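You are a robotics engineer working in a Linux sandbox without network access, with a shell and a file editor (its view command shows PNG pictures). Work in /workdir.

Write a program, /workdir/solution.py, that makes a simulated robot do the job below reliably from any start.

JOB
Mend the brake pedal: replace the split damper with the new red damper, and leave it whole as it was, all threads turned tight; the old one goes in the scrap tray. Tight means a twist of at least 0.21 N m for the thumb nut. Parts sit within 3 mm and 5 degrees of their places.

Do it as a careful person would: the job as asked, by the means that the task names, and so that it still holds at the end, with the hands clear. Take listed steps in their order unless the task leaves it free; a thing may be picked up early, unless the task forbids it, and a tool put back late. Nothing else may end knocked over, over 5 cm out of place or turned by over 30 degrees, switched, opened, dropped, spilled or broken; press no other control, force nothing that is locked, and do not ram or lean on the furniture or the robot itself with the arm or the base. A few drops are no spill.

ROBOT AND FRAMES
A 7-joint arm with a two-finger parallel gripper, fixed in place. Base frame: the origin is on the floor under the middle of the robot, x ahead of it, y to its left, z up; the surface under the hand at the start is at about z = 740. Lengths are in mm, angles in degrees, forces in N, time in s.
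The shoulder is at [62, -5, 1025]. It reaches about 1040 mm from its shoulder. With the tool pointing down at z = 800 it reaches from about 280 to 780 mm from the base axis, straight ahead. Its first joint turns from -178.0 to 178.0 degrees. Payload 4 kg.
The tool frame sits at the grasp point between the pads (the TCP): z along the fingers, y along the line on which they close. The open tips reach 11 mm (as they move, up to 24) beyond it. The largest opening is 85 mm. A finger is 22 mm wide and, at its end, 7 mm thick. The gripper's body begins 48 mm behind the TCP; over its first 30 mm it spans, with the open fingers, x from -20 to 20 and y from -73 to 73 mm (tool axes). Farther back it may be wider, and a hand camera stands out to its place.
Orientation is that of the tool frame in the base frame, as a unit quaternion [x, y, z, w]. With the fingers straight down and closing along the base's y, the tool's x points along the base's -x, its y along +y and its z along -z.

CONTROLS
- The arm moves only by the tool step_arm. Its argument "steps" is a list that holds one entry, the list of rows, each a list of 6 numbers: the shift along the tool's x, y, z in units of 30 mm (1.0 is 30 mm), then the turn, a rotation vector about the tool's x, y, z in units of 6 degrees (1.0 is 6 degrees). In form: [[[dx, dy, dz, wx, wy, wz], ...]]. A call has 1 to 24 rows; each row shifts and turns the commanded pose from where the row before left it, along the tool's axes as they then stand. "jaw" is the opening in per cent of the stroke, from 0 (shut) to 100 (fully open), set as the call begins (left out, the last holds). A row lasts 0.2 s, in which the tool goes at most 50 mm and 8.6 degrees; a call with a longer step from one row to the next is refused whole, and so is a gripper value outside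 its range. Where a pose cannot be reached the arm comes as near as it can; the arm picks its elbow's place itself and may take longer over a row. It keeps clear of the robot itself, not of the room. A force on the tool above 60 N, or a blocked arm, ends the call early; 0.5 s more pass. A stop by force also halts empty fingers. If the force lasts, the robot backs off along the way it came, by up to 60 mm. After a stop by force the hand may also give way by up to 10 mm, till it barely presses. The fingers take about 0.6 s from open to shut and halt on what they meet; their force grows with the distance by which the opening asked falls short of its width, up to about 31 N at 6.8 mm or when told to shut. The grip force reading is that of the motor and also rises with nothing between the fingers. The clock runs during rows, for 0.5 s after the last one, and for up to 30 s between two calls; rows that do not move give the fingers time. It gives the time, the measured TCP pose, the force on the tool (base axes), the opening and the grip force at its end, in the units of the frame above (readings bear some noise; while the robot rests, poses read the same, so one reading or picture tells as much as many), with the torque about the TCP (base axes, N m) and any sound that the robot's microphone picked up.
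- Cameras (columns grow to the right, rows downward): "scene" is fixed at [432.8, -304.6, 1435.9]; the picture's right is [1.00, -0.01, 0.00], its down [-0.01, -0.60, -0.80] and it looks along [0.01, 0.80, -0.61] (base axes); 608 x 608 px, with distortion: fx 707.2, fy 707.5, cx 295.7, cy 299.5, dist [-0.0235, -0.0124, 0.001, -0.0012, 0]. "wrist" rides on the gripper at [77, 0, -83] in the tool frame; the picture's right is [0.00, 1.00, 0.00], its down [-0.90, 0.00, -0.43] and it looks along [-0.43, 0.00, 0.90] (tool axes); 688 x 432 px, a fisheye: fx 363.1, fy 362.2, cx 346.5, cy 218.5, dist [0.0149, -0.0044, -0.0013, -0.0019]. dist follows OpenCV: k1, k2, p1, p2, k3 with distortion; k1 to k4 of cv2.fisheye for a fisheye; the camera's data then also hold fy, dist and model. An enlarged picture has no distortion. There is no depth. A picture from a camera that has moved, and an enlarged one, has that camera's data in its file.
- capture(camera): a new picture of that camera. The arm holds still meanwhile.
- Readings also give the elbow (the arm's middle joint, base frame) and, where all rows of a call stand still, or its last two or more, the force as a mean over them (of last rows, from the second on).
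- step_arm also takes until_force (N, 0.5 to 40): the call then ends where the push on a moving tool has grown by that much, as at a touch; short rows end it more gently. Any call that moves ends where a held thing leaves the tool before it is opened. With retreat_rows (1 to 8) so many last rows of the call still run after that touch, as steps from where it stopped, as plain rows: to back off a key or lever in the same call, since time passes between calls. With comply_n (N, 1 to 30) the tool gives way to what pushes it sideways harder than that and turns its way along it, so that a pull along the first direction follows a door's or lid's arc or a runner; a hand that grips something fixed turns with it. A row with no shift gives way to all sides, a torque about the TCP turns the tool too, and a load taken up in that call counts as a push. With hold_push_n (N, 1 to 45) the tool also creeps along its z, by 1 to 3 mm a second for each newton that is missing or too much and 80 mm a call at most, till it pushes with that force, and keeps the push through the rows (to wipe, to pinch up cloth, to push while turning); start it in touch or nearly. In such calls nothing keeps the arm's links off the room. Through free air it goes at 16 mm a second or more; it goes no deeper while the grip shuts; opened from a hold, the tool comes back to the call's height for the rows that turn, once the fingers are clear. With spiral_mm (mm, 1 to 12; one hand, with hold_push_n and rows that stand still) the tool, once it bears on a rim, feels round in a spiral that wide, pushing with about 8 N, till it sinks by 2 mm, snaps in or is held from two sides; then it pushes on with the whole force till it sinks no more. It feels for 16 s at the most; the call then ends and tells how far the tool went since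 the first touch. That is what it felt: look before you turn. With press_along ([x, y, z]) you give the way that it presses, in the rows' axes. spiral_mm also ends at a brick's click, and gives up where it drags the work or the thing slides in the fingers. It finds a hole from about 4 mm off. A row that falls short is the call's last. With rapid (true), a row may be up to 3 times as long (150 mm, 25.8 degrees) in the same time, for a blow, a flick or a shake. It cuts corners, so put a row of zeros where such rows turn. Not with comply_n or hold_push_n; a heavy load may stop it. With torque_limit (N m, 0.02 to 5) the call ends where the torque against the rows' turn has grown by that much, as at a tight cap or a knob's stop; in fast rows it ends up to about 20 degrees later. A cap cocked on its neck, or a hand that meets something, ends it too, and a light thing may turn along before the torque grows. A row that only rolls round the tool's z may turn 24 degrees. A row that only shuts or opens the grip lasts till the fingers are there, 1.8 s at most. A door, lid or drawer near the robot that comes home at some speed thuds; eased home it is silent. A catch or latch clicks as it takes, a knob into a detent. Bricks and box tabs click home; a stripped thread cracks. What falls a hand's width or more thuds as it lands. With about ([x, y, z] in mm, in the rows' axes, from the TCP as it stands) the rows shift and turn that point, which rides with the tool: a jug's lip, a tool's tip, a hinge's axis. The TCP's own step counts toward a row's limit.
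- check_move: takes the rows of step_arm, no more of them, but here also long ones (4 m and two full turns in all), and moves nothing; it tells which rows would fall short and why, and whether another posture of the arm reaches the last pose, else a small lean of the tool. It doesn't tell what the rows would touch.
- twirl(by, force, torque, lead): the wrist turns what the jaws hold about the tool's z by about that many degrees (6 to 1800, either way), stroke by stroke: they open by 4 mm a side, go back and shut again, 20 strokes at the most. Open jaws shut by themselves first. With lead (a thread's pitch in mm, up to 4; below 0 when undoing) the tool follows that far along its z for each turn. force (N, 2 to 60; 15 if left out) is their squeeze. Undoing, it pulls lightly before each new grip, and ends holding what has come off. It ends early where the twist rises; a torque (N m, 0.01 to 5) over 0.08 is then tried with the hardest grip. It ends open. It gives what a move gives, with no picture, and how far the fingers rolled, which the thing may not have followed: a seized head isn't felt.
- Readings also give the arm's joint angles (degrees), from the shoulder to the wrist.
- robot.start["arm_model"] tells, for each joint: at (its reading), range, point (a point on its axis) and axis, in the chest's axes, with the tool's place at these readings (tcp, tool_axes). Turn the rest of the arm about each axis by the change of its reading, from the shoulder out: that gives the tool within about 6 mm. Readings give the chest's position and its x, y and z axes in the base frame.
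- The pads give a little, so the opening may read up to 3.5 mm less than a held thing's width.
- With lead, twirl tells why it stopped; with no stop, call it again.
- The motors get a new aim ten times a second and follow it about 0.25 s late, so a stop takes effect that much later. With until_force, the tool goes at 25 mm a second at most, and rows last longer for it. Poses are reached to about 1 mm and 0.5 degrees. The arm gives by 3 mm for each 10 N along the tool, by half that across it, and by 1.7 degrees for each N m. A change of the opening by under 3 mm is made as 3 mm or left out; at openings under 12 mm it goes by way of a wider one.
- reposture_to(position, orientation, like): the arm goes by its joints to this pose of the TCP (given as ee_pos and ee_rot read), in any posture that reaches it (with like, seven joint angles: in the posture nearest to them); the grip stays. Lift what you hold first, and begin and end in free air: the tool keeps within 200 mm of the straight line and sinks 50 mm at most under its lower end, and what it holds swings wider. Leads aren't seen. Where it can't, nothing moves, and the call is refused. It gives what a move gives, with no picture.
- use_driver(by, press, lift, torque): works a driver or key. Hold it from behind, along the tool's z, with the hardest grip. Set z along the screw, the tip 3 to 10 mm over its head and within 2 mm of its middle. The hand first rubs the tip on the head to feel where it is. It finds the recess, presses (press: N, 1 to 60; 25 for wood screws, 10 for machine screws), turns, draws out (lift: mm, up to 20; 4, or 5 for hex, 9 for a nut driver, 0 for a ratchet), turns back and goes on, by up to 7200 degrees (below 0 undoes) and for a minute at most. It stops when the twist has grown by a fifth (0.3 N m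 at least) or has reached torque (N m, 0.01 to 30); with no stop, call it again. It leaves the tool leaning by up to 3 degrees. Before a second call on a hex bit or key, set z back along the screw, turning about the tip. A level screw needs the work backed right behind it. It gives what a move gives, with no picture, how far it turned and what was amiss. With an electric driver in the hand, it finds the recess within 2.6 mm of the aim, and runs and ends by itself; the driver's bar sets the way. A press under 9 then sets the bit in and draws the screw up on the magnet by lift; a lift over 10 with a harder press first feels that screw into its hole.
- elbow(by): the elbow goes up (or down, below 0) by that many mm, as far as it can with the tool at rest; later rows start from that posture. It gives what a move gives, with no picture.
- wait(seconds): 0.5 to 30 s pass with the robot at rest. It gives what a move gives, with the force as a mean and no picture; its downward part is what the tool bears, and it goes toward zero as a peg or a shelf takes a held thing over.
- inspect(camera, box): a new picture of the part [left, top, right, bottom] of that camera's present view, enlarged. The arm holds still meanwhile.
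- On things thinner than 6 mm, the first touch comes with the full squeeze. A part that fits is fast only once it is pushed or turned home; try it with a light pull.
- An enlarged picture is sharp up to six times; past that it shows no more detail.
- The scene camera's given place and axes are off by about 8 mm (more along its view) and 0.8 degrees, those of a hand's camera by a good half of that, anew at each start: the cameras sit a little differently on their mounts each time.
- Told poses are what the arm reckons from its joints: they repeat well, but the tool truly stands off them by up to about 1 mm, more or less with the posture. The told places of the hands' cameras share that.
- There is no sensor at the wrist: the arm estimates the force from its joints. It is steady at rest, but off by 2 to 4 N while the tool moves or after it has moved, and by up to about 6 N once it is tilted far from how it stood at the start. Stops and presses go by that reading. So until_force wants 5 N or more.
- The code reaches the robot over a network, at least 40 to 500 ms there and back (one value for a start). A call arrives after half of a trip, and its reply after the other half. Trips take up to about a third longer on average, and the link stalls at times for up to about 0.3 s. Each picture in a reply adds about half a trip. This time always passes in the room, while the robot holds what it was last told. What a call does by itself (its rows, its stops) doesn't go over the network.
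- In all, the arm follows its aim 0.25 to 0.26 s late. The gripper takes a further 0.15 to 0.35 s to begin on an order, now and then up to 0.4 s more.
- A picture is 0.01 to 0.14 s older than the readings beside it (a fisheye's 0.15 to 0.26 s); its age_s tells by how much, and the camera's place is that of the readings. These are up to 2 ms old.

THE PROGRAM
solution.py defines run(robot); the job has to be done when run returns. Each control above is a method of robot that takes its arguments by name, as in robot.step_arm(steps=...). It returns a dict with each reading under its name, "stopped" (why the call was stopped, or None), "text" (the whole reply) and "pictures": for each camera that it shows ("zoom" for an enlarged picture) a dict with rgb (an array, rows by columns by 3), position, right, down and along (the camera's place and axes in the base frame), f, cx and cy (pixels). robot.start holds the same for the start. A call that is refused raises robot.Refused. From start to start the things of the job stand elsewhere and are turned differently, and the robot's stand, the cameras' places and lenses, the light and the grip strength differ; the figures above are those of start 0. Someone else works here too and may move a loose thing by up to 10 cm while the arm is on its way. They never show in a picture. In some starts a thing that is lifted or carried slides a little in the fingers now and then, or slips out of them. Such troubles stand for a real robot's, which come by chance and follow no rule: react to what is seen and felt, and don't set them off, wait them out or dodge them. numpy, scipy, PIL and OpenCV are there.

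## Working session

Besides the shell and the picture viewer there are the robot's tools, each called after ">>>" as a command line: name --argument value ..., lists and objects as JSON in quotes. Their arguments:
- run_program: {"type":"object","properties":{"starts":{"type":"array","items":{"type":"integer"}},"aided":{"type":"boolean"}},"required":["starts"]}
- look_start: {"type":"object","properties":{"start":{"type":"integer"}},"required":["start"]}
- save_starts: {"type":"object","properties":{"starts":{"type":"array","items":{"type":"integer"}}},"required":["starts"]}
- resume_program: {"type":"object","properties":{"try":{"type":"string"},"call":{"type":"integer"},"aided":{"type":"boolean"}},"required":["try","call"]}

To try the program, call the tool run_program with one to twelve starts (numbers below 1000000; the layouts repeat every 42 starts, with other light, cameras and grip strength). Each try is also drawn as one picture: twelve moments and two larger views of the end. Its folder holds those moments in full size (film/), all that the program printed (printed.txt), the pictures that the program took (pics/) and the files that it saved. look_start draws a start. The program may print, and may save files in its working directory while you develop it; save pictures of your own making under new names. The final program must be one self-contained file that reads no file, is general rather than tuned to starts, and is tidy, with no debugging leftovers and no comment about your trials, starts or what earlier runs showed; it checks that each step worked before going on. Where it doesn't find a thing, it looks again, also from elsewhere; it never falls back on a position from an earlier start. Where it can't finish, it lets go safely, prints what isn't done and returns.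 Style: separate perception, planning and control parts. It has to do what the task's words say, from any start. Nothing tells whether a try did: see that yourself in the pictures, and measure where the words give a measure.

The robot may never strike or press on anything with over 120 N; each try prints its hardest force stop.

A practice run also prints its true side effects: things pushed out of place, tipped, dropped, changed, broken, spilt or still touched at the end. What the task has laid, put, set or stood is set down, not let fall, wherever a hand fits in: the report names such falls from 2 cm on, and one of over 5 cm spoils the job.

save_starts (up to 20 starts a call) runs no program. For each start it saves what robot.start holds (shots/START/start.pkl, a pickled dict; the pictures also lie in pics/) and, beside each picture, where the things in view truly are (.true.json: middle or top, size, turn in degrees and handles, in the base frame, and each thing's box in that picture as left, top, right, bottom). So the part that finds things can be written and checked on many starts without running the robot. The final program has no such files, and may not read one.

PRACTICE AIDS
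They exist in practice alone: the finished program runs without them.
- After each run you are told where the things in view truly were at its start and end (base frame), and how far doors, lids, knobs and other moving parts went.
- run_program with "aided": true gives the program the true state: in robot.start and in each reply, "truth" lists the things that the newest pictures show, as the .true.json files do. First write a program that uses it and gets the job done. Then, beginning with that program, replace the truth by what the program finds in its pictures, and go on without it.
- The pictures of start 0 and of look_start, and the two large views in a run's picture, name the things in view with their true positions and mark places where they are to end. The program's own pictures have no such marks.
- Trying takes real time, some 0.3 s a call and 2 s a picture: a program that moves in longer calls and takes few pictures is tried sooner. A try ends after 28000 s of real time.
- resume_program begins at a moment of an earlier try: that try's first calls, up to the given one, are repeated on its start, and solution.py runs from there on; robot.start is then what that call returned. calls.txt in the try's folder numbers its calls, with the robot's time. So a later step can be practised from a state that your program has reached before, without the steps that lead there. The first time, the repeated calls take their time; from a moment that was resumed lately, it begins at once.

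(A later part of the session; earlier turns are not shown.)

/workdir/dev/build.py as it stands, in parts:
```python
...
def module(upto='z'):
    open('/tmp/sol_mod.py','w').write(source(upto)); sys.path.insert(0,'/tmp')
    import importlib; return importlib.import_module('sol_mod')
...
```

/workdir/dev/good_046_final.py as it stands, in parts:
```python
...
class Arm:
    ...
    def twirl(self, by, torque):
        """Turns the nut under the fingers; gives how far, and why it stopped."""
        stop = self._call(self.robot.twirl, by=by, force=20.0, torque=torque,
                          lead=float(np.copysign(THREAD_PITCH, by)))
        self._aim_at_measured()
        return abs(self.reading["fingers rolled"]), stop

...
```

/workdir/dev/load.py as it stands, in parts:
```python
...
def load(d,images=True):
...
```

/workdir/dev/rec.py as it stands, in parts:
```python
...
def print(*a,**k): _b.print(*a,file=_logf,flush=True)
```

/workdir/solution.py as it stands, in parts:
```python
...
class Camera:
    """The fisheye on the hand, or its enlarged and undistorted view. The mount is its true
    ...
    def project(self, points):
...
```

>>> run_program --starts '[686256,721892,649201,705455,13574,182869,326759,831979,607039,661504,878372,301112]'

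```text
start 686256: the program ran to its end; ended at 1167 s after 425 calls; force stops 0; side effects: none; picture: runs/046_start686256/film.png
truly, at the start (base frame, mm): brake pedal middle [255.0, 588.0, 820.0], turned -7.0 degrees; red damper middle [325.0, 316.0, 750.0], turned -36.0 degrees; spacer middle [363.0, 574.0, 810.0], turned -7.0 degrees; yellow damper middle [363.0, 574.0, 825.0], turned -7.0 degrees; spacer middle [363.0, 574.0, 839.0], turned -7.0 degrees; coil spring middle [363.0, 574.0, 860.0], turned -7.0 degrees; brass collar middle [363.0, 574.0, 882.0], turned -7.0 degrees; thumb nut middle [363.0, 574.0, 895.0], turned -7.0 degrees; split damper middle [363.0, 574.0, 796.0], turned -7.0 degrees; scrap tray top [243.0, 309.0, 744.0], turned -52.0 degrees; scrap tray middle [243.0, 309.0, 752.0], turned -52.0 degrees
truly, at the end (base frame, mm): brake pedal middle [256.0, 588.0, 820.0], turned -7.0 degrees; red damper middle [363.0, 575.0, 796.0], turned 66.0 degrees; spacer middle [363.0, 575.0, 810.0], turned -8.0 degrees; yellow damper middle [363.0, 575.0, 825.0], turned -8.0 degrees; spacer middle [363.0, 575.0, 839.0], turned -8.0 degrees; coil spring middle [363.0, 575.0, 860.0], turned -9.0 degrees; brass collar middle [363.0, 574.0, 882.0], turned -8.0 degrees; thumb nut middle [363.0, 575.0, 895.0], turned -35.0 degrees; split damper middle [246.0, 310.0, 754.0], turned -8.0 degrees; scrap tray top [247.0, 310.0, 744.0], turned -54.0 degrees; scrap tray middle [247.0, 310.0, 752.0], turned -54.0 degrees
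Trying again: the fingers did not close on the red damper.
The brake pedal is mended.

start 721892: the program ran to its end; ended at 1182 s after 437 calls; force stops 0; side effects: none; picture: runs/046_start721892/film.png
truly, at the start (base frame, mm): brake pedal middle [470.0, 188.0, 820.0], turned -135.0 degrees; red damper middle [269.0, -101.0, 750.0], turned -97.0 degrees; spacer middle [394.0, 111.0, 810.0], turned -135.0 degrees; yellow damper middle [394.0, 111.0, 825.0], turned -135.0 degrees; spacer middle [394.0, 111.0, 839.0], turned -135.0 degrees; coil spring middle [394.0, 111.0, 860.0], turned -135.0 degrees; brass collar middle [394.0, 111.0, 882.0], turned -135.0 degrees; thumb nut middle [394.0, 111.0, 895.0], turned -135.0 degrees; split damper middle [394.0, 111.0, 796.0], turned -135.0 degrees; scrap tray top [440.0, -66.0, 744.0], turned -130.0 degrees; scrap tray middle [440.0, -66.0, 752.0], turned -130.0 degrees
truly, at the end (base frame, mm): brake pedal middle [470.0, 187.0, 820.0], turned -135.0 degrees; red damper middle [394.0, 110.0, 796.0], turned -72.0 degrees; spacer middle [394.0, 111.0, 810.0], turned -135.0 degrees; yellow damper middle [394.0, 111.0, 825.0], turned -135.0 degrees; spacer middle [394.0, 111.0, 839.0], turned -136.0 degrees; coil spring middle [393.0, 111.0, 860.0], turned -136.0 degrees; brass collar middle [393.0, 111.0, 882.0], turned -135.0 degrees; thumb nut middle [393.0, 110.0, 895.0], turned -166.0 degrees; split damper middle [440.0, -63.0, 754.0], turned -180.0 degrees; scrap tray top [440.0, -66.0, 744.0], turned -130.0 degrees; scrap tray middle [440.0, -66.0, 752.0], turned -130.0 degrees; leaflet middle [801.0, -13.0, 873.0], turned -94.0 degrees
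Trying again: the thumb nut did not go down the rod.
Trying again: the fingers did not close on the thumb nut.
The brake pedal is mended.

start 649201: the program ran to its end; ended at 1219 s after 469 calls; force stops 0; side effects: none; picture: runs/046_start649201/film.png
truly, at the start (base frame, mm): brake pedal middle [186.0, 585.0, 820.0], turned -43.0 degrees; red damper middle [364.0, 317.0, 750.0], turned -45.0 degrees; spacer middle [266.0, 512.0, 810.0], turned -43.0 degrees; yellow damper middle [266.0, 512.0, 825.0], turned -43.0 degrees; spacer middle [266.0, 512.0, 839.0], turned -43.0 degrees; coil spring middle [266.0, 512.0, 860.0], turned -43.0 degrees; brass collar middle [266.0, 512.0, 882.0], turned -43.0 degrees; thumb nut middle [266.0, 512.0, 895.0], turned -43.0 degrees; split damper middle [266.0, 512.0, 796.0], turned -43.0 degrees; scrap tray top [509.0, 383.0, 744.0], turned 93.0 degrees
truly, at the end (base frame, mm): brake pedal middle [187.0, 585.0, 820.0], turned -43.0 degrees; red damper middle [266.0, 511.0, 796.0], turned -19.0 degrees; spacer middle [266.0, 512.0, 810.0], turned -45.0 degrees; spacer middle [267.0, 512.0, 839.0], turned -43.0 degrees; coil spring middle [266.0, 512.0, 860.0], turned -44.0 degrees; brass collar middle [267.0, 511.0, 882.0], turned -44.0 degrees; thumb nut middle [266.0, 512.0, 895.0], turned -68.0 degrees; split damper middle [509.0, 384.0, 754.0], turned -85.0 degrees; scrap tray top [509.0, 384.0, 744.0], turned 93.0 degrees; scrap tray middle [509.0, 384.0, 752.0], turned 93.0 degrees
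Trying again: the red damper did not go down the rod.
Trying again: the red damper did not go down the rod.
The brake pedal is mended.

start 705455: the program ran to its end; ended at 1137 s after 398 calls; force stops 0; side effects: none; picture: runs/046_start705455/film.png
truly, at the start (base frame, mm): brake pedal middle [265.0, 512.0, 820.0], turned -69.0 degrees; red damper middle [307.0, 265.0, 750.0], turned -65.0 degrees; spacer middle [304.0, 411.0, 810.0], turned -69.0 degrees; yellow damper middle [304.0, 411.0, 825.0], turned -69.0 degrees; spacer middle [304.0, 411.0, 839.0], turned -69.0 degrees; coil spring middle [304.0, 411.0, 860.0], turned -69.0 degrees; brass collar middle [304.0, 411.0, 882.0], turned -69.0 degrees; thumb nut middle [304.0, 411.0, 895.0], turned -69.0 degrees; split damper middle [304.0, 411.0, 796.0], turned -69.0 degrees; scrap tray top [601.0, 262.0, 744.0], turned -45.0 degrees
truly, at the end (base frame, mm): brake pedal middle [265.0, 512.0, 820.0], turned -69.0 degrees; red damper middle [305.0, 411.0, 796.0], turned -60.0 degrees; spacer middle [305.0, 411.0, 810.0], turned -60.0 degrees; yellow damper middle [305.0, 411.0, 825.0], turned -65.0 degrees; spacer middle [305.0, 411.0, 839.0], turned -62.0 degrees; coil spring middle [305.0, 411.0, 860.0], turned -68.0 degrees; brass collar middle [305.0, 411.0, 882.0], turned -70.0 degrees; thumb nut middle [304.0, 411.0, 895.0], turned -78.0 degrees; split damper middle [602.0, 263.0, 754.0], turned -115.0 degrees; scrap tray top [601.0, 262.0, 744.0], turned -45.0 degrees; leaflet middle [513.0, 622.0, 873.0], turned -43.0 degrees
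Trying again: the fingers did not close on the brass collar.
The brake pedal is mended.

start 13574: the program ran to its end; ended at 1040 s after 388 calls; force stops 0; side effects: none; picture: runs/046_start13574/film.png
truly, at the start (base frame, mm): brake pedal middle [533.0, 126.0, 820.0], turned -95.0 degrees; red damper middle [443.0, -76.0, 750.0], turned -80.0 degrees; spacer middle [523.0, 18.0, 810.0], turned -95.0 degrees; yellow damper middle [523.0, 18.0, 825.0], turned -95.0 degrees; spacer middle [523.0, 18.0, 839.0], turned -95.0 degrees; coil spring middle [523.0, 18.0, 860.0], turned -95.0 degrees; brass collar middle [523.0, 18.0, 882.0], turned -95.0 degrees; thumb nut middle [523.0, 18.0, 895.0], turned -95.0 degrees; split damper middle [523.0, 18.0, 796.0], turned -95.0 degrees; scrap tray top [510.0, -240.0, 744.0], turned -90.0 degrees
truly, at the end (base frame, mm): brake pedal middle [533.0, 126.0, 820.0], turned -95.0 degrees; red damper middle [524.0, 18.0, 796.0], turned -77.0 degrees; spacer middle [523.0, 18.0, 810.0], turned -95.0 degrees; yellow damper middle [523.0, 17.0, 825.0], turned -99.0 degrees; spacer middle [523.0, 18.0, 839.0], turned -96.0 degrees; coil spring middle [524.0, 18.0, 860.0], turned -96.0 degrees; brass collar middle [524.0, 18.0, 882.0], turned -96.0 degrees; thumb nut middle [523.0, 18.0, 895.0], turned -108.0 degrees; split damper middle [511.0, -239.0, 754.0], turned -138.0 degrees; scrap tray top [510.0, -240.0, 744.0], turned -90.0 degrees; leaflet middle [799.0, -2.0, 873.0], turned -94.0 degrees
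The brake pedal is mended.

start 182869: the program ran to its end; ended at 1119 s after 410 calls; force stops 0; side effects: none; picture: runs/046_start182869/film.png
truly, at the start (base frame, mm): brake pedal middle [183.0, 652.0, 820.0], turned -41.0 degrees; red damper middle [366.0, 240.0, 750.0], turned -56.0 degrees; spacer middle [265.0, 582.0, 810.0], turned -41.0 degrees; yellow damper middle [265.0, 582.0, 825.0], turned -41.0 degrees; spacer middle [265.0, 582.0, 839.0], turned -41.0 degrees; coil spring middle [265.0, 582.0, 860.0], turned -41.0 degrees; brass collar middle [265.0, 582.0, 882.0], turned -41.0 degrees; thumb nut middle [265.0, 582.0, 895.0], turned -41.0 degrees; split damper middle [265.0, 582.0, 796.0], turned -41.0 degrees; scrap tray top [505.0, 361.0, 744.0], turned 81.0 degrees
truly, at the end (base frame, mm): brake pedal middle [183.0, 652.0, 820.0], turned -41.0 degrees; red damper middle [265.0, 582.0, 796.0], turned -40.0 degrees; spacer middle [265.0, 582.0, 810.0], turned -49.0 degrees; yellow damper middle [265.0, 582.0, 825.0], turned -42.0 degrees; spacer middle [265.0, 582.0, 839.0], turned -50.0 degrees; coil spring middle [265.0, 583.0, 860.0], turned -52.0 degrees; brass collar middle [266.0, 582.0, 882.0], turned -50.0 degrees; thumb nut middle [265.0, 582.0, 895.0], turned -68.0 degrees; split damper middle [506.0, 362.0, 754.0], turned -87.0 degrees; scrap tray top [505.0, 361.0, 744.0], turned 81.0 degrees
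Trying again: the coil spring slipped out of the fingers.
Trying again: the fingers did not close on the brass collar.
The brake pedal is mended.

start 326759: the program ran to its end; ended at 1049 s after 397 calls; force stops 0; side effects: none; picture: runs/046_start326759/film.png
truly, at the start (base frame, mm): brake pedal middle [383.0, 496.0, 820.0], turned -35.0 degrees; red damper middle [550.0, 338.0, 750.0], turned -54.0 degrees; spacer middle [472.0, 434.0, 810.0], turned -35.0 degrees; yellow damper middle [472.0, 434.0, 825.0], turned -35.0 degrees; spacer middle [472.0, 434.0, 839.0], turned -35.0 degrees; coil spring middle [472.0, 434.0, 860.0], turned -35.0 degrees; brass collar middle [472.0, 434.0, 882.0], turned -35.0 degrees; thumb nut middle [472.0, 434.0, 895.0], turned -35.0 degrees; split damper middle [472.0, 434.0, 796.0], turned -35.0 degrees; scrap tray top [672.0, 262.0, 744.0], turned -45.0 degrees
truly, at the end (base frame, mm): brake pedal middle [384.0, 496.0, 820.0], turned -35.0 degrees; red damper middle [472.0, 434.0, 796.0], turned -34.0 degrees; spacer middle [472.0, 434.0, 810.0], turned -36.0 degrees; yellow damper middle [473.0, 434.0, 825.0], turned -37.0 degrees; spacer middle [472.0, 434.0, 839.0], turned -35.0 degrees; coil spring middle [473.0, 434.0, 860.0], turned -37.0 degrees; brass collar middle [472.0, 433.0, 882.0], turned -36.0 degrees; thumb nut middle [472.0, 434.0, 895.0], turned -55.0 degrees; split damper middle [671.0, 265.0, 754.0], turned -72.0 degrees; scrap tray top [672.0, 262.0, 744.0], turned -45.0 degrees
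Trying again: the fingers did not close on the lower spacer.
The brake pedal is mended.

start 831979: the program ran to its end; ended at 1136 s after 403 calls; force stops 0; side effects: none; picture: runs/046_start831979/film.png
truly, at the start (base frame, mm): brake pedal middle [183.0, 652.0, 820.0], turned -41.0 degrees; red damper middle [366.0, 240.0, 750.0], turned -56.0 degrees; spacer middle [265.0, 582.0, 810.0], turned -41.0 degrees; yellow damper middle [265.0, 582.0, 825.0], turned -41.0 degrees; spacer middle [265.0, 582.0, 839.0], turned -41.0 degrees; coil spring middle [265.0, 582.0, 860.0], turned -41.0 degrees; brass collar middle [265.0, 582.0, 882.0], turned -41.0 degrees; thumb nut middle [265.0, 582.0, 895.0], turned -41.0 degrees; split damper middle [265.0, 582.0, 796.0], turned -41.0 degrees; scrap tray top [505.0, 361.0, 744.0], turned 81.0 degrees
truly, at the end (base frame, mm): brake pedal middle [183.0, 652.0, 820.0], turned -41.0 degrees; red damper middle [265.0, 581.0, 796.0], turned -48.0 degrees; spacer middle [265.0, 582.0, 810.0], turned 94.0 degrees; yellow damper middle [264.0, 582.0, 825.0], turned -41.0 degrees; spacer middle [265.0, 582.0, 839.0], turned -41.0 degrees; coil spring middle [265.0, 582.0, 860.0], turned -42.0 degrees; brass collar middle [265.0, 582.0, 882.0], turned -42.0 degrees; thumb nut middle [265.0, 582.0, 895.0], turned -63.0 degrees; split damper middle [504.0, 363.0, 754.0], turned -86.0 degrees; scrap tray top [505.0, 361.0, 744.0], turned 81.0 degrees; scrap tray middle [505.0, 361.0, 752.0], turned 81.0 degrees
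Trying again: the fingers did not close on the lower spacer.
The brake pedal is mended.

start 607039: the program ran to its end; ended at 1148 s after 408 calls; force stops 0; side effects: none; picture: runs/046_start607039/film.png
truly, at the start (base frame, mm): brake pedal middle [302.0, 638.0, 820.0], turned -23.0 degrees; red damper middle [410.0, 275.0, 750.0], turned -47.0 degrees; spacer middle [401.0, 595.0, 810.0], turned -23.0 degrees; yellow damper middle [401.0, 595.0, 825.0], turned -23.0 degrees; spacer middle [401.0, 595.0, 839.0], turned -23.0 degrees; coil spring middle [401.0, 595.0, 860.0], turned -23.0 degrees; brass collar middle [401.0, 595.0, 882.0], turned -23.0 degrees; thumb nut middle [401.0, 595.0, 895.0], turned -23.0 degrees; split damper middle [401.0, 595.0, 796.0], turned -23.0 degrees; scrap tray top [310.0, 330.0, 744.0], turned 156.0 degrees; scrap tray middle [310.0, 330.0, 752.0], turned 156.0 degrees
truly, at the end (base frame, mm): brake pedal middle [302.0, 638.0, 820.0], turned -23.0 degrees; red damper middle [401.0, 595.0, 796.0], turned -20.0 degrees; spacer middle [402.0, 596.0, 810.0], turned -24.0 degrees; yellow damper middle [402.0, 596.0, 825.0], turned -24.0 degrees; spacer middle [402.0, 596.0, 839.0], turned -24.0 degrees; coil spring middle [402.0, 595.0, 860.0], turned -24.0 degrees; brass collar middle [402.0, 595.0, 882.0], turned -23.0 degrees; thumb nut middle [401.0, 595.0, 895.0], turned -96.0 degrees; split damper middle [310.0, 332.0, 754.0], turned -170.0 degrees; scrap tray top [310.0, 330.0, 744.0], turned 156.0 degrees; scrap tray middle [310.0, 330.0, 752.0], turned 156.0 degrees
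Trying again: the coil spring slipped out of the fingers.
The brake pedal is mended.

start 661504: the program ran to its end; ended at 1087 s after 381 calls; force stops 0; side effects: none; picture: runs/046_start661504/film.png
truly, at the start (base frame, mm): brake pedal middle [318.0, 430.0, 820.0], turned -61.0 degrees; red damper middle [396.0, 239.0, 750.0], turned -23.0 degrees; spacer middle [371.0, 336.0, 810.0], turned -61.0 degrees; yellow damper middle [371.0, 336.0, 825.0], turned -61.0 degrees; spacer middle [371.0, 336.0, 839.0], turned -61.0 degrees; coil spring middle [371.0, 336.0, 860.0], turned -61.0 degrees; brass collar middle [371.0, 336.0, 882.0], turned -61.0 degrees; thumb nut middle [371.0, 336.0, 895.0], turned -61.0 degrees; split damper middle [371.0, 336.0, 796.0], turned -61.0 degrees; scrap tray top [566.0, 226.0, 744.0], turned -45.0 degrees; scrap tray middle [566.0, 226.0, 752.0], turned -45.0 degrees
truly, at the end (base frame, mm): brake pedal middle [318.0, 429.0, 820.0], turned -61.0 degrees; red damper middle [371.0, 335.0, 796.0], turned -19.0 degrees; spacer middle [371.0, 335.0, 810.0], turned -69.0 degrees; yellow damper middle [370.0, 335.0, 825.0], turned -61.0 degrees; spacer middle [371.0, 335.0, 839.0], turned -62.0 degrees; coil spring middle [370.0, 335.0, 860.0], turned -62.0 degrees; brass collar middle [371.0, 335.0, 882.0], turned -62.0 degrees; thumb nut middle [370.0, 335.0, 895.0], turned -87.0 degrees; split damper middle [564.0, 230.0, 754.0], turned -104.0 degrees; scrap tray top [566.0, 226.0, 744.0], turned -45.0 degrees; scrap tray middle [566.0, 226.0, 752.0], turned -45.0 degrees; leaflet middle [514.0, 544.0, 873.0], turned -48.0 degrees
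The brake pedal is mended.

start 878372: the program ran to its end; ended at 1062 s after 398 calls; force stops 0; side effects: none; picture: runs/046_start878372/film.png
truly, at the start (base frame, mm): brake pedal middle [56.0, 550.0, 820.0], turned -33.0 degrees; red damper middle [238.0, 359.0, 750.0], turned -50.0 degrees; spacer middle [147.0, 491.0, 810.0], turned -33.0 degrees; yellow damper middle [147.0, 491.0, 825.0], turned -33.0 degrees; spacer middle [147.0, 491.0, 839.0], turned -33.0 degrees; coil spring middle [147.0, 491.0, 860.0], turned -33.0 degrees; brass collar middle [147.0, 491.0, 882.0], turned -33.0 degrees; thumb nut middle [147.0, 491.0, 895.0], turned -33.0 degrees; split damper middle [147.0, 491.0, 796.0], turned -33.0 degrees; scrap tray top [326.0, 392.0, 744.0], turned -27.0 degrees
truly, at the end (base frame, mm): brake pedal middle [56.0, 550.0, 820.0], turned -33.0 degrees; red damper middle [147.0, 492.0, 796.0], turned 67.0 degrees; spacer middle [147.0, 492.0, 810.0], turned -38.0 degrees; yellow damper middle [148.0, 492.0, 825.0], turned -39.0 degrees; spacer middle [148.0, 491.0, 839.0], turned -38.0 degrees; coil spring middle [147.0, 492.0, 860.0], turned -33.0 degrees; brass collar middle [147.0, 491.0, 882.0], turned 90.0 degrees; thumb nut middle [147.0, 491.0, 895.0], turned -58.0 degrees; split damper middle [326.0, 393.0, 754.0], turned -25.0 degrees; scrap tray top [326.0, 392.0, 744.0], turned -27.0 degrees; scrap tray middle [326.0, 392.0, 752.0], turned -27.0 degrees; leaflet middle [476.0, 688.0, 873.0], turned -57.0 degrees
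Trying again: the brass collar slipped out of the fingers.
The brake pedal is mended.

start 301112: the program ran to its end; ended at 1019 s after 382 calls; force stops 0; side effects: none; picture: runs/046_start301112/film.png
truly, at the start (base frame, mm): brake pedal middle [226.0, 565.0, 820.0], turned -24.0 degrees; red damper middle [446.0, 337.0, 750.0], turned -39.0 degrees; spacer middle [325.0, 522.0, 810.0], turned -24.0 degrees; yellow damper middle [325.0, 522.0, 825.0], turned -24.0 degrees; spacer middle [325.0, 522.0, 839.0], turned -24.0 degrees; coil spring middle [325.0, 522.0, 860.0], turned -24.0 degrees; brass collar middle [325.0, 522.0, 882.0], turned -24.0 degrees; thumb nut middle [325.0, 522.0, 895.0], turned -24.0 degrees; split damper middle [325.0, 522.0, 796.0], turned -24.0 degrees; scrap tray top [566.0, 226.0, 744.0], turned -45.0 degrees
truly, at the end (base frame, mm): brake pedal middle [226.0, 565.0, 820.0], turned -24.0 degrees; red damper middle [326.0, 522.0, 796.0], turned -21.0 degrees; spacer middle [326.0, 522.0, 810.0], turned -21.0 degrees; yellow damper middle [325.0, 522.0, 825.0], turned -21.0 degrees; spacer middle [325.0, 522.0, 839.0], turned -22.0 degrees; coil spring middle [325.0, 521.0, 860.0], turned -24.0 degrees; brass collar middle [326.0, 522.0, 882.0], turned -23.0 degrees; thumb nut middle [325.0, 522.0, 895.0], turned -35.0 degrees; split damper middle [567.0, 229.0, 754.0], turned -74.0 degrees; scrap tray top [566.0, 226.0, 744.0], turned -45.0 degrees; leaflet middle [630.0, 556.0, 873.0], turned -36.0 degrees
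Trying again: the yellow damper slipped out of the fingers.
The brake pedal is mended.
```

```bash
cd /workdir && cmp solution.py dev/good_046_final.py && python - <<'EOF'
import glob,json,cv2,numpy as np,sys
sys.path.insert(0,'dev'); import build
S=build.module('z')
rods={686256:(363,575),721892:(394,111),649201:(266,512),705455:(305,411),13574:(523,18),182869:(265,582),326759:(472,434),831979:(265,582),607039:(402,595),661504:(371,335),878372:(147,492),301112:(326,522)}
ims=[]
for s,rod in rods.items():
    best=None
    for f in sorted(glob.glob('runs/046_start%d/pics/*_wrist.json'%s))[-3:]:
        d=json.load(open(f)); cam=S.Camera(d); c=np.array([*rod,845.]); px=cam.project(c); span=np.linalg.norm(cam.project(c+55*S.UP)-cam.project(c-55*S.UP))
        if 40<px[0]<648 and 30<px[1]<400 and (best is None or span>best[0]): best=(span,f,px)
    span,f,px=best; im=cv2.imread(f[:-4]+'png'); im=cv2.getRectSubPix(im,(120,120),tuple(map(float,px))); im=cv2.resize(im,None,fx=2.6,fy=2.6,interpolation=cv2.INTER_CUBIC)
    cv2.putText(im,str(s),(3,14),0,0.5,(0,255,255),1); ims.append(im)
cv2.imwrite('/tmp/m1.png',np.vstack([np.hstack(ims[k:k+4]) for k in range(0,12,4)]))
EOF
for s in 607039 705455; do grep twirl runs/046_start$s/calls.txt | tr '\n' ';'; tail -1 runs/046_start$s/calls.txt; done
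```

```text
48 155.2 s twirl;49 226.2 s twirl;50 294.6 s twirl;394 989.8 s twirl;395 1050.0 s twirl;396 1114.6 s twirl;397 1127.1 s twirl;408 1147.8 s step_arm
46 159.0 s twirl;47 229.4 s twirl;48 296.9 s twirl;382 970.1 s twirl;383 1031.2 s twirl;384 1084.7 s twirl;385 1098.3 s twirl;386 1110.5 s twirl;398 1136.9 s step_arm
```

View /tmp/m1.png

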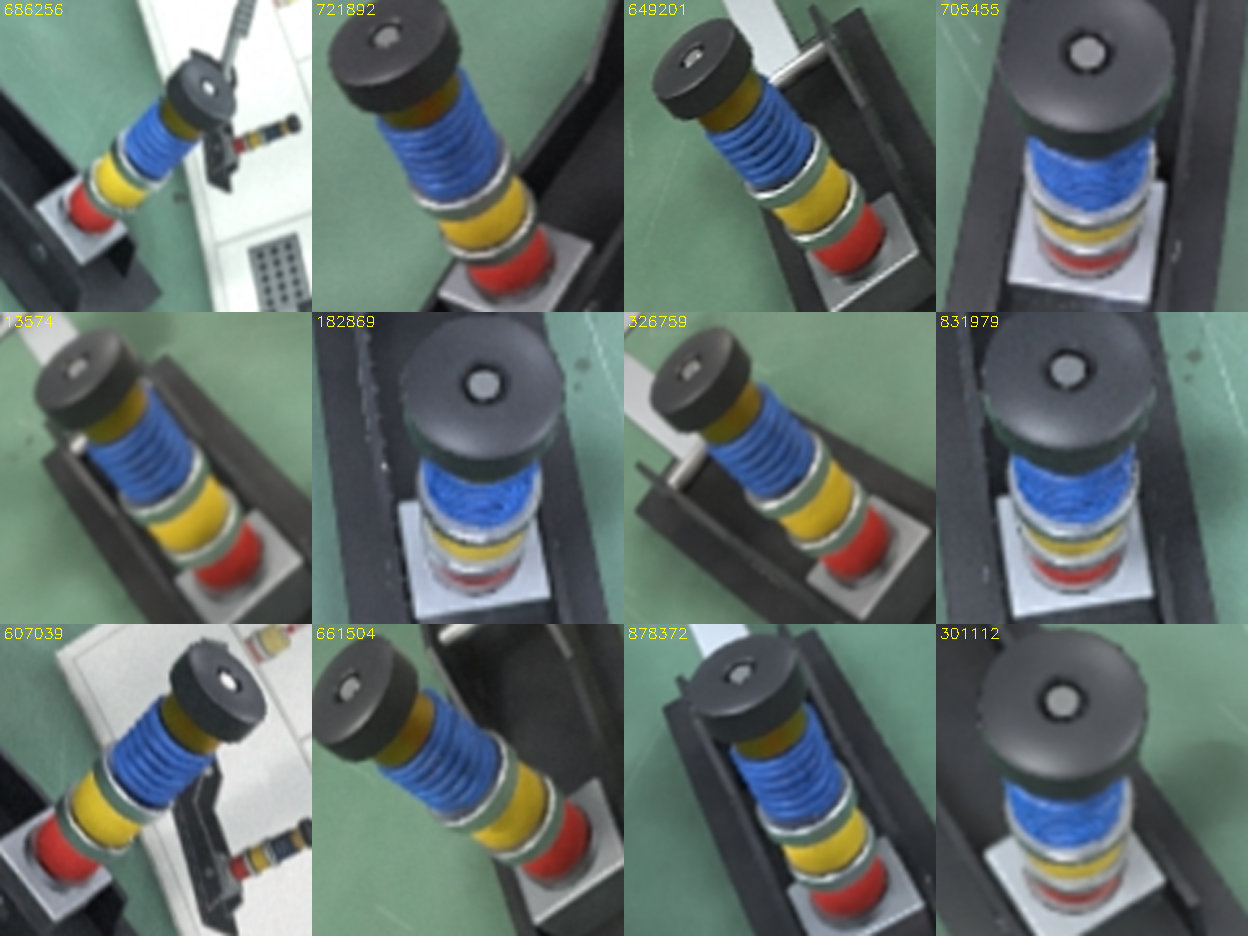

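View /workdir/runs/046_start649201/film.png

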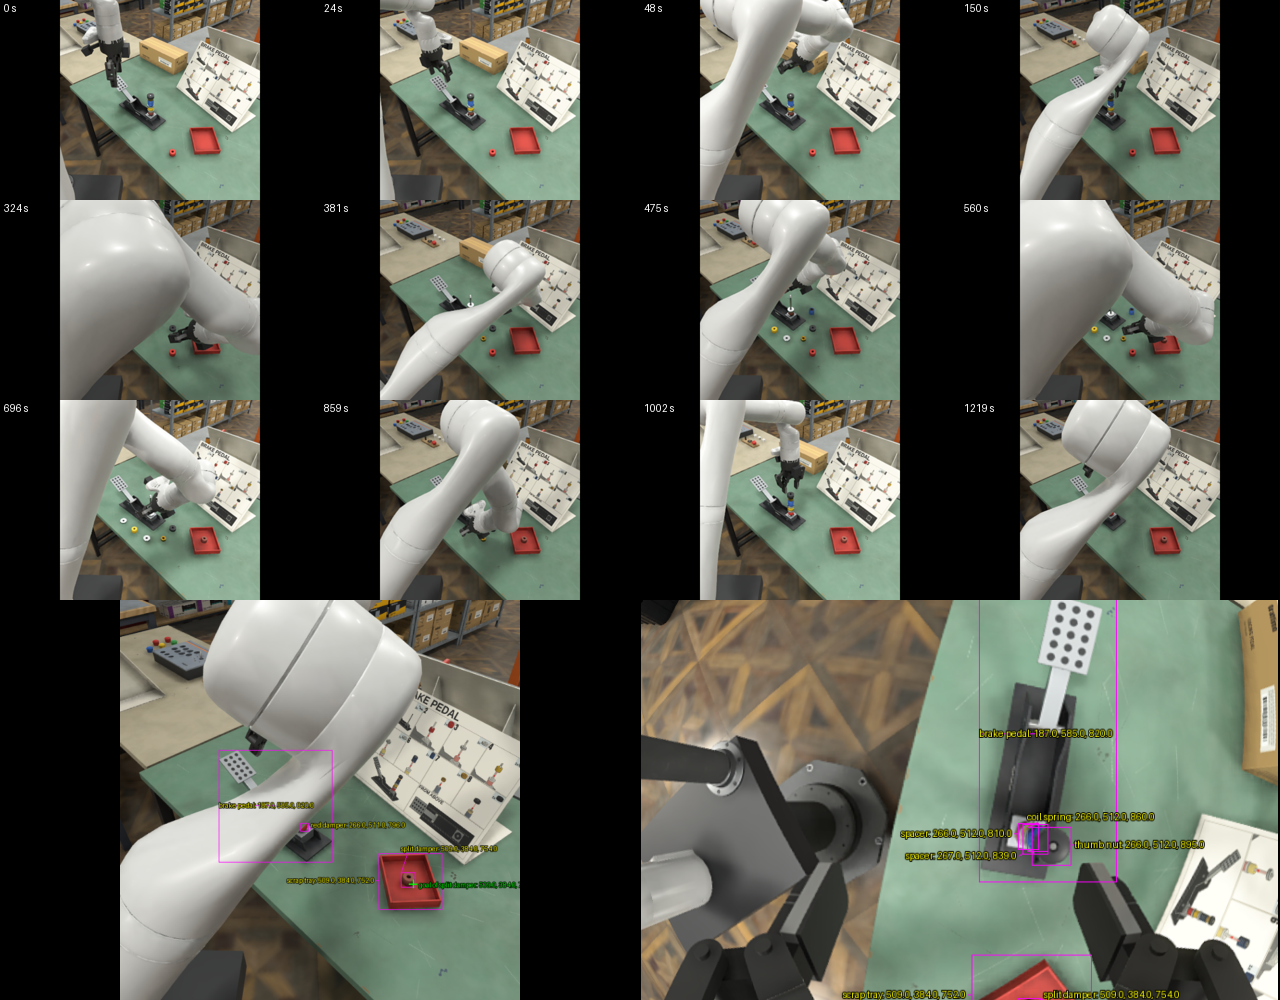

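```bash
cd /workdir && cmp solution.py dev/good_046_final.py && echo same && wc -l solution.py && python -m py_compile solution.py && echo compiles && ls; ls tries 2>/dev/null | tail -20; grep -n "open(\|pickle\|truth\|imwrite\|\.save(" solution.py
```

```text
same
1988 solution.py
compiles
__pycache__
dev
lib0.py
log.txt
mont.py
mp.py
ms.py
ov.py
pics
proto.py
protolib.py
runs
shots
solution.py
src
start0
tab.py
view
```

```bash
cd /workdir && grep -n "twirl" solution.py; d=$(find . -maxdepth 3 -type d -name "046_start607039" | head -1); echo $d; tail -25 $d/calls.txt; tail -15 $d/printed.txt
```

```text
1382:    def twirl(self, by, torque):
1384:        stop = self._call(self.robot.twirl, by=by, force=20.0, torque=torque,
1775:            rolled, stop = arm.twirl(1080.0, TIGHTENING_TORQUE)
1826:            _, stop = self.arm.twirl(-1080.0, 0.6)
./runs/046_start607039
384 911.7 s capture
385 912.1 s inspect
386 915.0 s step_arm
387 915.2 s capture
388 915.5 s inspect
389 918.5 s step_arm
390 918.7 s capture
391 919.1 s inspect
392 922.1 s step_arm
393 924.2 s step_arm
394 989.8 s twirl
395 1050.0 s twirl
396 1114.6 s twirl
397 1127.1 s twirl
398 1128.2 s step_arm
399 1129.2 s step_arm
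400 1130.8 s step_arm
401 1135.1 s step_arm
402 1135.3 s capture
403 1135.7 s inspect
404 1139.6 s step_arm
405 1139.8 s capture
406 1142.8 s step_arm
407 1143.0 s capture
408 1147.8 s step_arm
Trying again: the coil spring slipped out of the fingers.
The brake pedal is mended.
```

```bash
cd /workdir && sed -n 1375,1400p solution.py; sed -n 1755,1850p solution.py; ls runs | grep -E "start(5|47|89|131)$"; ls runs/046_start607039
```

```text
    def give_up_hold(self):
        """Takes note that the held part has slipped out, and that it fell about here."""
        hold = self.hold
        self.bench.loose[hold.part] = standing(hold.part, at_height(self.position, TABLE_Z))
        self.release(hold.width + 7.0)
        raise Setback(f"the {hold.part.name} slipped out of the fingers")

    def twirl(self, by, torque):
        """Turns the nut under the fingers; gives how far, and why it stopped."""
        stop = self._call(self.robot.twirl, by=by, force=20.0, torque=torque,
                          lead=float(np.copysign(THREAD_PITCH, by)))
        self._aim_at_measured()
        return abs(self.reading["fingers rolled"]), stop

    def look(self):
        """A picture from the hand camera, with the fingers left out."""
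        picture = Picture(self.robot.capture(camera="wrist")["pictures"]["wrist"], self.mount)
        for piece in finger_pieces(min(self.opening, FULL_OPENING)):
            picture.hide(self.position + piece @ self.axes.T)
        return picture

    def look_closer(self, picture, place, reach):
        """An enlarged picture of what lies within reach of a place in the present one."""
        size = np.array(picture.free.shape[::-1])
        half = min(reach / picture.camera.pixel_size(place), size.min() / 2)
        middle = np.clip(picture.camera.project(place), half, size - half)
    def fit(self, part):
        """Puts a loose part on the rod, and checks that it sits on top of the stack."""
        bench = self.bench
        if part not in bench.stack:
            self.pick_up_standing(part)
            self.thread()
        misfit = self.scout.misfit(part, bench.stack.index(part))
        if misfit == np.inf:
            bench.stack.remove(part)
            bench.loose[part] = standing(part, at_height(bench.rod_tip, TABLE_Z))
            raise Setback(f"the {part.name} is not on the rod")
        if misfit > 4.0 + part.rest:
            self.take_off(part)
            raise Setback(f"the {part.name} does not sit in its place")

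    def screw_nut_on(self):
        arm = self.arm
        self.fit(NUT)
        self.reach_down_rod(NUT, lift=THREAD_LENGTH - 1.0)
        for _ in range(10):
            rolled, stop = arm.twirl(1080.0, TIGHTENING_TORQUE)
            holds_firm = "rose to the torque" in stop and rolled < 20.0
            if holds_firm or "nothing" in stop:
                break
        arm.release(NUT.diameter + 22.0)
        arm.rise()
        arm.raise_elbow()
        self.tight = holds_firm and self.scout.nut_is_down()
        if not self.tight:
            self.take_off(NUT)
            raise Setback("the nut has not gone tight on the stack")

    def reach_down_rod(self, part, lift=0.0):
        """Brings the open fingers round the top part of the stack, higher than its place
        by the lift; gives the hold that they will have."""
        arm, bench = self.arm, self.bench
        grip = rod_grip(bench, part, lift)
        if grip:
            self.scout.sight_rod(grip.pose.at_height(TRAVEL_Z), grip.opening)
            grip = rod_grip(bench, part, lift)
        if not grip:
            self.scout.find_pedal(survey_views(self.scout.facing))
            self.scout.update_ground()
            raise Setback("there is no way to the rod")
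        arm.travel(grip.pose.at_height(TRAVEL_Z), grip.opening)
        self.reach_down(grip)
        return grip.hold

    def reach_down(self, grip):
        z = grip.pose.position[2]
        for force in (7.0, 10.0):
            if not self.arm.feel_to(z, force, BRISK) or self.arm.position[2] < z + 2.0:
                return
        raise Setback(f"the fingers met something on their way to the {grip.hold.part.name}")

    def take_off(self, part):
        """Lifts the top part of the stack off the rod."""
        arm, bench = self.arm, self.bench
        hold = self.reach_down_rod(part)
        if part is NUT:
            self.unscrew()
        if not arm.grip(hold):
            arm.move(arm.pose.raised(1.5))
            if not arm.grip(hold):
                raise Setback(f"the fingers did not close on the {part.name}")
        bench.stack.remove(part)
        self.draw_off(seat_z=arm.pose.position[2])

    def unscrew(self):
        """Turns the nut back until it is free, or stands at the end of its thread."""
        for _ in range(8):
            _, stop = self.arm.twirl(-1080.0, 0.6)
            if "come off" in stop or "rose to the torque" in stop:
                return
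            if "nothing" in stop:
                break
        self.arm.release(NUT.diameter + 22.0)
        raise Setback("the nut has not come off")

    def draw_off(self, seat_z):
        """Draws the held part up off the rod. If it sticks, it goes back down to stay."""
        arm = self.arm
        hold = arm.hold
        room_to_slide = max(0.0, hold.part.height - 20.0)
        for force in (9.0, 12.0):
            if not arm.feel_to(TRAVEL_Z + room_to_slide, force, BRISK):
                arm.raise_elbow()
                return
        arm.lower_to(seat_z)
        arm.release(hold.width + 22.0)
        self.bench.put_on_rod(hold.part)
        raise Setback(f"the {hold.part.name} sticks on the rod")

    def pick_up(self, part, choose_grip=plan_grip):
        """Takes a loose part from wherever it is; gives the grip."""
        arm, bench, scout = self.arm, self.bench, self.scout
013_start5
014_start5
019_start5
020_start5
021_start5
022_start5
023_start5
035_start5
036_start5
037_start5
038_start5
039_start5
040_start5
calls.txt
film
film.png
pics
printed.txt
solution.py
```

```bash
cd /workdir && grep -n "^THREAD_PITCH\|^TIGHTENING_TORQUE" solution.py && cat > solution.py <<'EOF'
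def run(robot):
    print(robot.start["text"])
    for torque in (0.22, 0.22):
        reply = robot.twirl(by=90.0, force=20.0, torque=torque, lead=1.0)
        print("TORQUE", torque, reply["text"])
    robot.step_arm(steps=[[[0, 0, 0, 0, 0, 0]] * 3], jaw=55)
    robot.step_arm(steps=[[[0, 0, -1, 0, 0, 0]] * 3])
EOF
P=$(grep "^THREAD_PITCH" dev/good_046_final.py | sed 's/.*= *//; s/ .*//'); echo pitch $P; sed -i "s/lead=1.0/lead=$P/" solution.py; cat solution.py; cp solution.py dev/x_tight_check.py
```

```text
179:THREAD_PITCH = 1.25
1679:TIGHTENING_TORQUE = 0.35         # N m; the job asks for at least 0.21
pitch 1.25
def run(robot):
    print(robot.start["text"])
    for torque in (0.22, 0.22):
        reply = robot.twirl(by=90.0, force=20.0, torque=torque, lead=1.25)
        print("TORQUE", torque, reply["text"])
    robot.step_arm(steps=[[[0, 0, 0, 0, 0, 0]] * 3], jaw=55)
    robot.step_arm(steps=[[[0, 0, -1, 0, 0, 0]] * 3])
```

>>> resume_program --try "046_start607039" --call 397

```text
start 607039: the program ran to its end; ended at 1154 s after 4 calls; force stops 0; side effects: none; picture: runs/047_start607039/film.png
truly, at the start (base frame, mm): brake pedal middle [302.0, 638.0, 820.0], turned -23.0 degrees; red damper middle [410.0, 275.0, 750.0], turned -47.0 degrees; spacer middle [401.0, 595.0, 810.0], turned -23.0 degrees; yellow damper middle [401.0, 595.0, 825.0], turned -23.0 degrees; spacer middle [401.0, 595.0, 839.0], turned -23.0 degrees; coil spring middle [401.0, 595.0, 860.0], turned -23.0 degrees; brass collar middle [401.0, 595.0, 882.0], turned -23.0 degrees; thumb nut middle [401.0, 595.0, 895.0], turned -23.0 degrees; split damper middle [401.0, 595.0, 796.0], turned -23.0 degrees; scrap tray top [310.0, 330.0, 744.0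], turned 156.0 degrees; scrap tray middle [310.0, 330.0, 752.0], turned 156.0 degrees
truly, at the end (base frame, mm): brake pedal middle [302.0, 638.0, 820.0], turned -23.0 degrees; red damper middle [401.0, 595.0, 796.0], turned -20.0 degrees; spacer middle [402.0, 596.0, 810.0], turned -24.0 degrees; yellow damper middle [402.0, 596.0, 825.0], turned -24.0 degrees; spacer middle [402.0, 596.0, 839.0], turned -24.0 degrees; coil spring middle [402.0, 595.0, 860.0], turned -24.0 degrees; brass collar middle [402.0, 595.0, 882.0], turned -23.0 degrees; thumb nut middle [401.0, 595.0, 895.0], turned -99.0 degrees; split damper middle [310.0, 332.0, 754.0], turned -170.0 degrees; scrap tray top [310.0, 330.0, 744.0], turned 156.0 degrees; leaflet middle [584.0, 674.0, 873.0], turned -47.0 degrees; scrap tray middle [310.0, 330.0, 752.0], turned 156.0 degrees
t: 1127.1
ee_pos: [401.9, 595.1, 912.7]
ee_rot: [0.912, 0.411, 0.003, -0.002]
ft_force: [0.0, -1.0, -0.1]
mean force: [-0.16, -1.02, -0.07]
moment: [0.18, -0.1, -0.16]
gripper_width: 45.5
grasp_force: 0.1
joint angles: [59.2, 61.6, -3.9, 29.0, 3.4, 88.9, -12.6]
elbow: [253.9, 314.9, 1225.0]
chest position: [-0.1, -0.0, 1024.8]
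chest axes: [[1.0, 0.0, 0.0], [0.0, 1.0, 0.0], [0.0, 0.0, 1.0]]
fingers rolled: 1.0
strokes: 2
stopped: the twist at the wrist rose to the torque asked for
TORQUE 0.22 t: 1138.9
ee_pos: [402.0, 595.1, 912.8]
ee_rot: [0.917, 0.399, 0.003, -0.002]
ft_force: [-0.8, -0.9, 0.5]
mean force: [-0.87, -0.86, 0.49]
moment: [0.09, -0.2, -0.28]
gripper_width: 45.5
grasp_force: 0.1
joint angles: [59.2, 61.6, -3.7, 29.0, 3.2, 88.9, -14.0]
elbow: [253.9, 314.9, 1225.0]
chest position: [-0.1, -0.0, 1024.8]
chest axes: [[1.0, 0.0, 0.0], [0.0, 1.0, 0.0], [0.0, 0.0, 1.0]]
fingers rolled: 1.0
strokes: 2
stopped: the twist at the wrist rose to the torque asked for
TORQUE 0.22 t: 1150.7
ee_pos: [402.0, 595.1, 912.8]
ee_rot: [0.921, 0.389, 0.003, -0.002]
ft_force: [-0.9, -0.8, 0.4]
mean force: [-0.71, -0.8, 0.34]
moment: [0.04, -0.09, -0.25]
gripper_width: 45.5
grasp_force: 0.1
joint angles: [59.3, 61.6, -3.5, 29.0, 3.1, 89.0, -15.2]
elbow: [253.9, 314.9, 1225.0]
chest position: [-0.1, -0.0, 1024.8]
chest axes: [[1.0, 0.0, 0.0], [0.0, 1.0, 0.0], [0.0, 0.0, 1.0]]
fingers rolled: 1.0
strokes: 2
stopped: the twist at the wrist rose to the torque asked for
```

```bash
cd /workdir && cp dev/good_046_final.py solution.py && cmp solution.py dev/good_046_final.py && cmp solution.py runs/046_start607039/solution.py && echo "restored: identical to the file run in 046" && python -m py_compile solution.py && wc -l solution.py; for d in runs/046_start*; do s=${d##*start}; echo "== $s (layout $((s % 42)))"; cat $d/printed.txt; done
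```

```text
restored: identical to the file run in 046
1988 solution.py
== 13574 (layout 8)
The brake pedal is mended.
== 182869 (layout 1)
Trying again: the coil spring slipped out of the fingers.
Trying again: the fingers did not close on the brass collar.
The brake pedal is mended.
== 301112 (layout 14)
Trying again: the yellow damper slipped out of the fingers.
The brake pedal is mended.
== 326759 (layout 41)
Trying again: the fingers did not close on the lower spacer.
The brake pedal is mended.
== 607039 (layout 13)
Trying again: the coil spring slipped out of the fingers.
The brake pedal is mended.
== 649201 (layout 7)
Trying again: the red damper did not go down the rod.
Trying again: the red damper did not go down the rod.
The brake pedal is mended.
== 661504 (layout 4)
The brake pedal is mended.
== 686256 (layout 18)
Trying again: the fingers did not close on the red damper.
The brake pedal is mended.
== 705455 (layout 23)
Trying again: the fingers did not close on the brass collar.
The brake pedal is mended.
== 721892 (layout 38)
Trying again: the thumb nut did not go down the rod.
Trying again: the fingers did not close on the thumb nut.
The brake pedal is mended.
== 831979 (layout 1)
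Trying again: the fingers did not close on the lower spacer.
The brake pedal is mended.
== 878372 (layout 26)
Trying again: the brass collar slipped out of the fingers.
The brake pedal is mended.
```

View /workdir/runs/047_start607039/film.png

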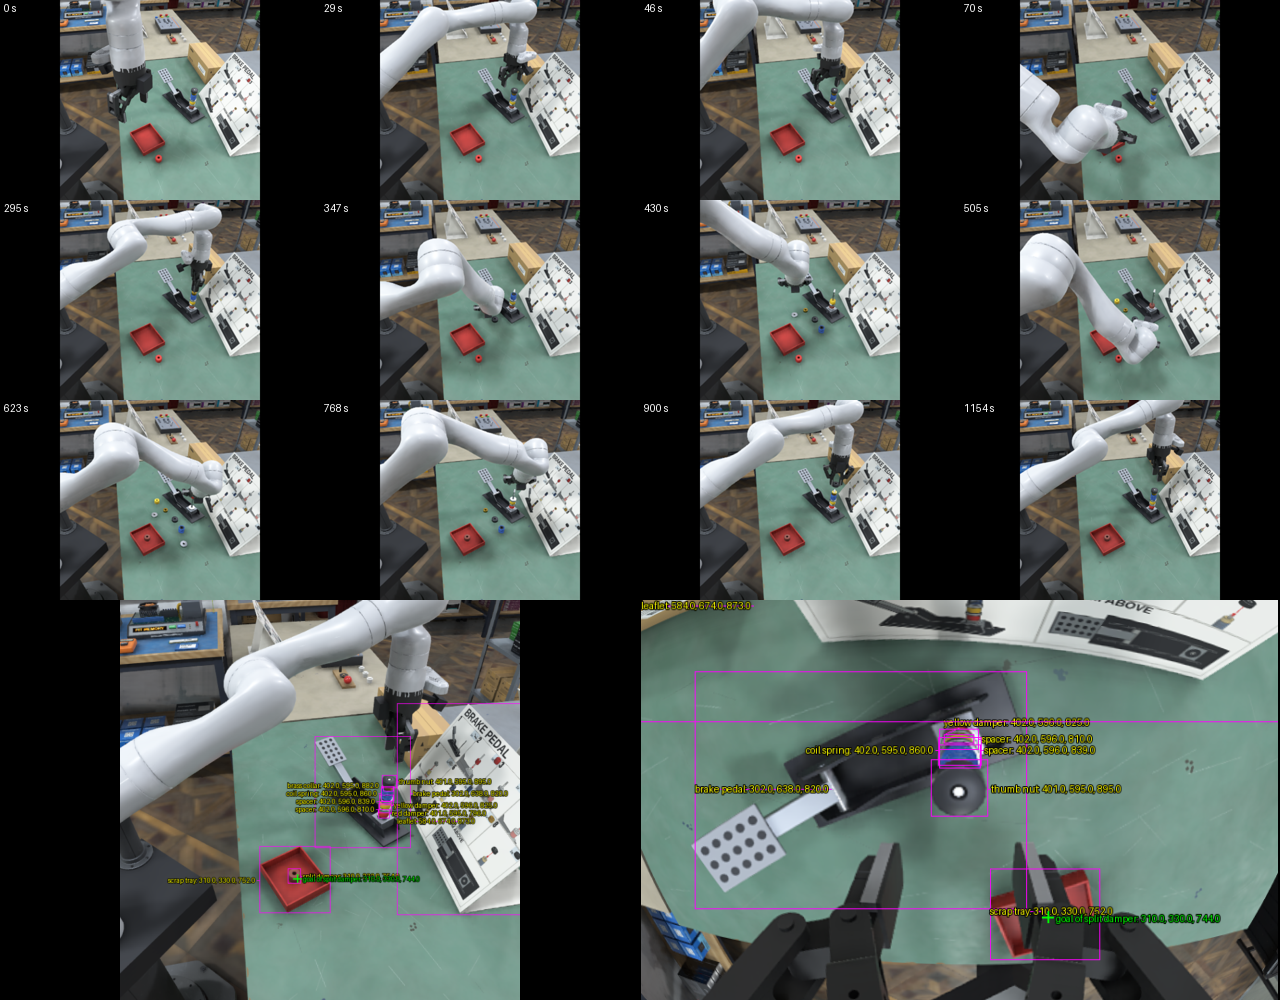

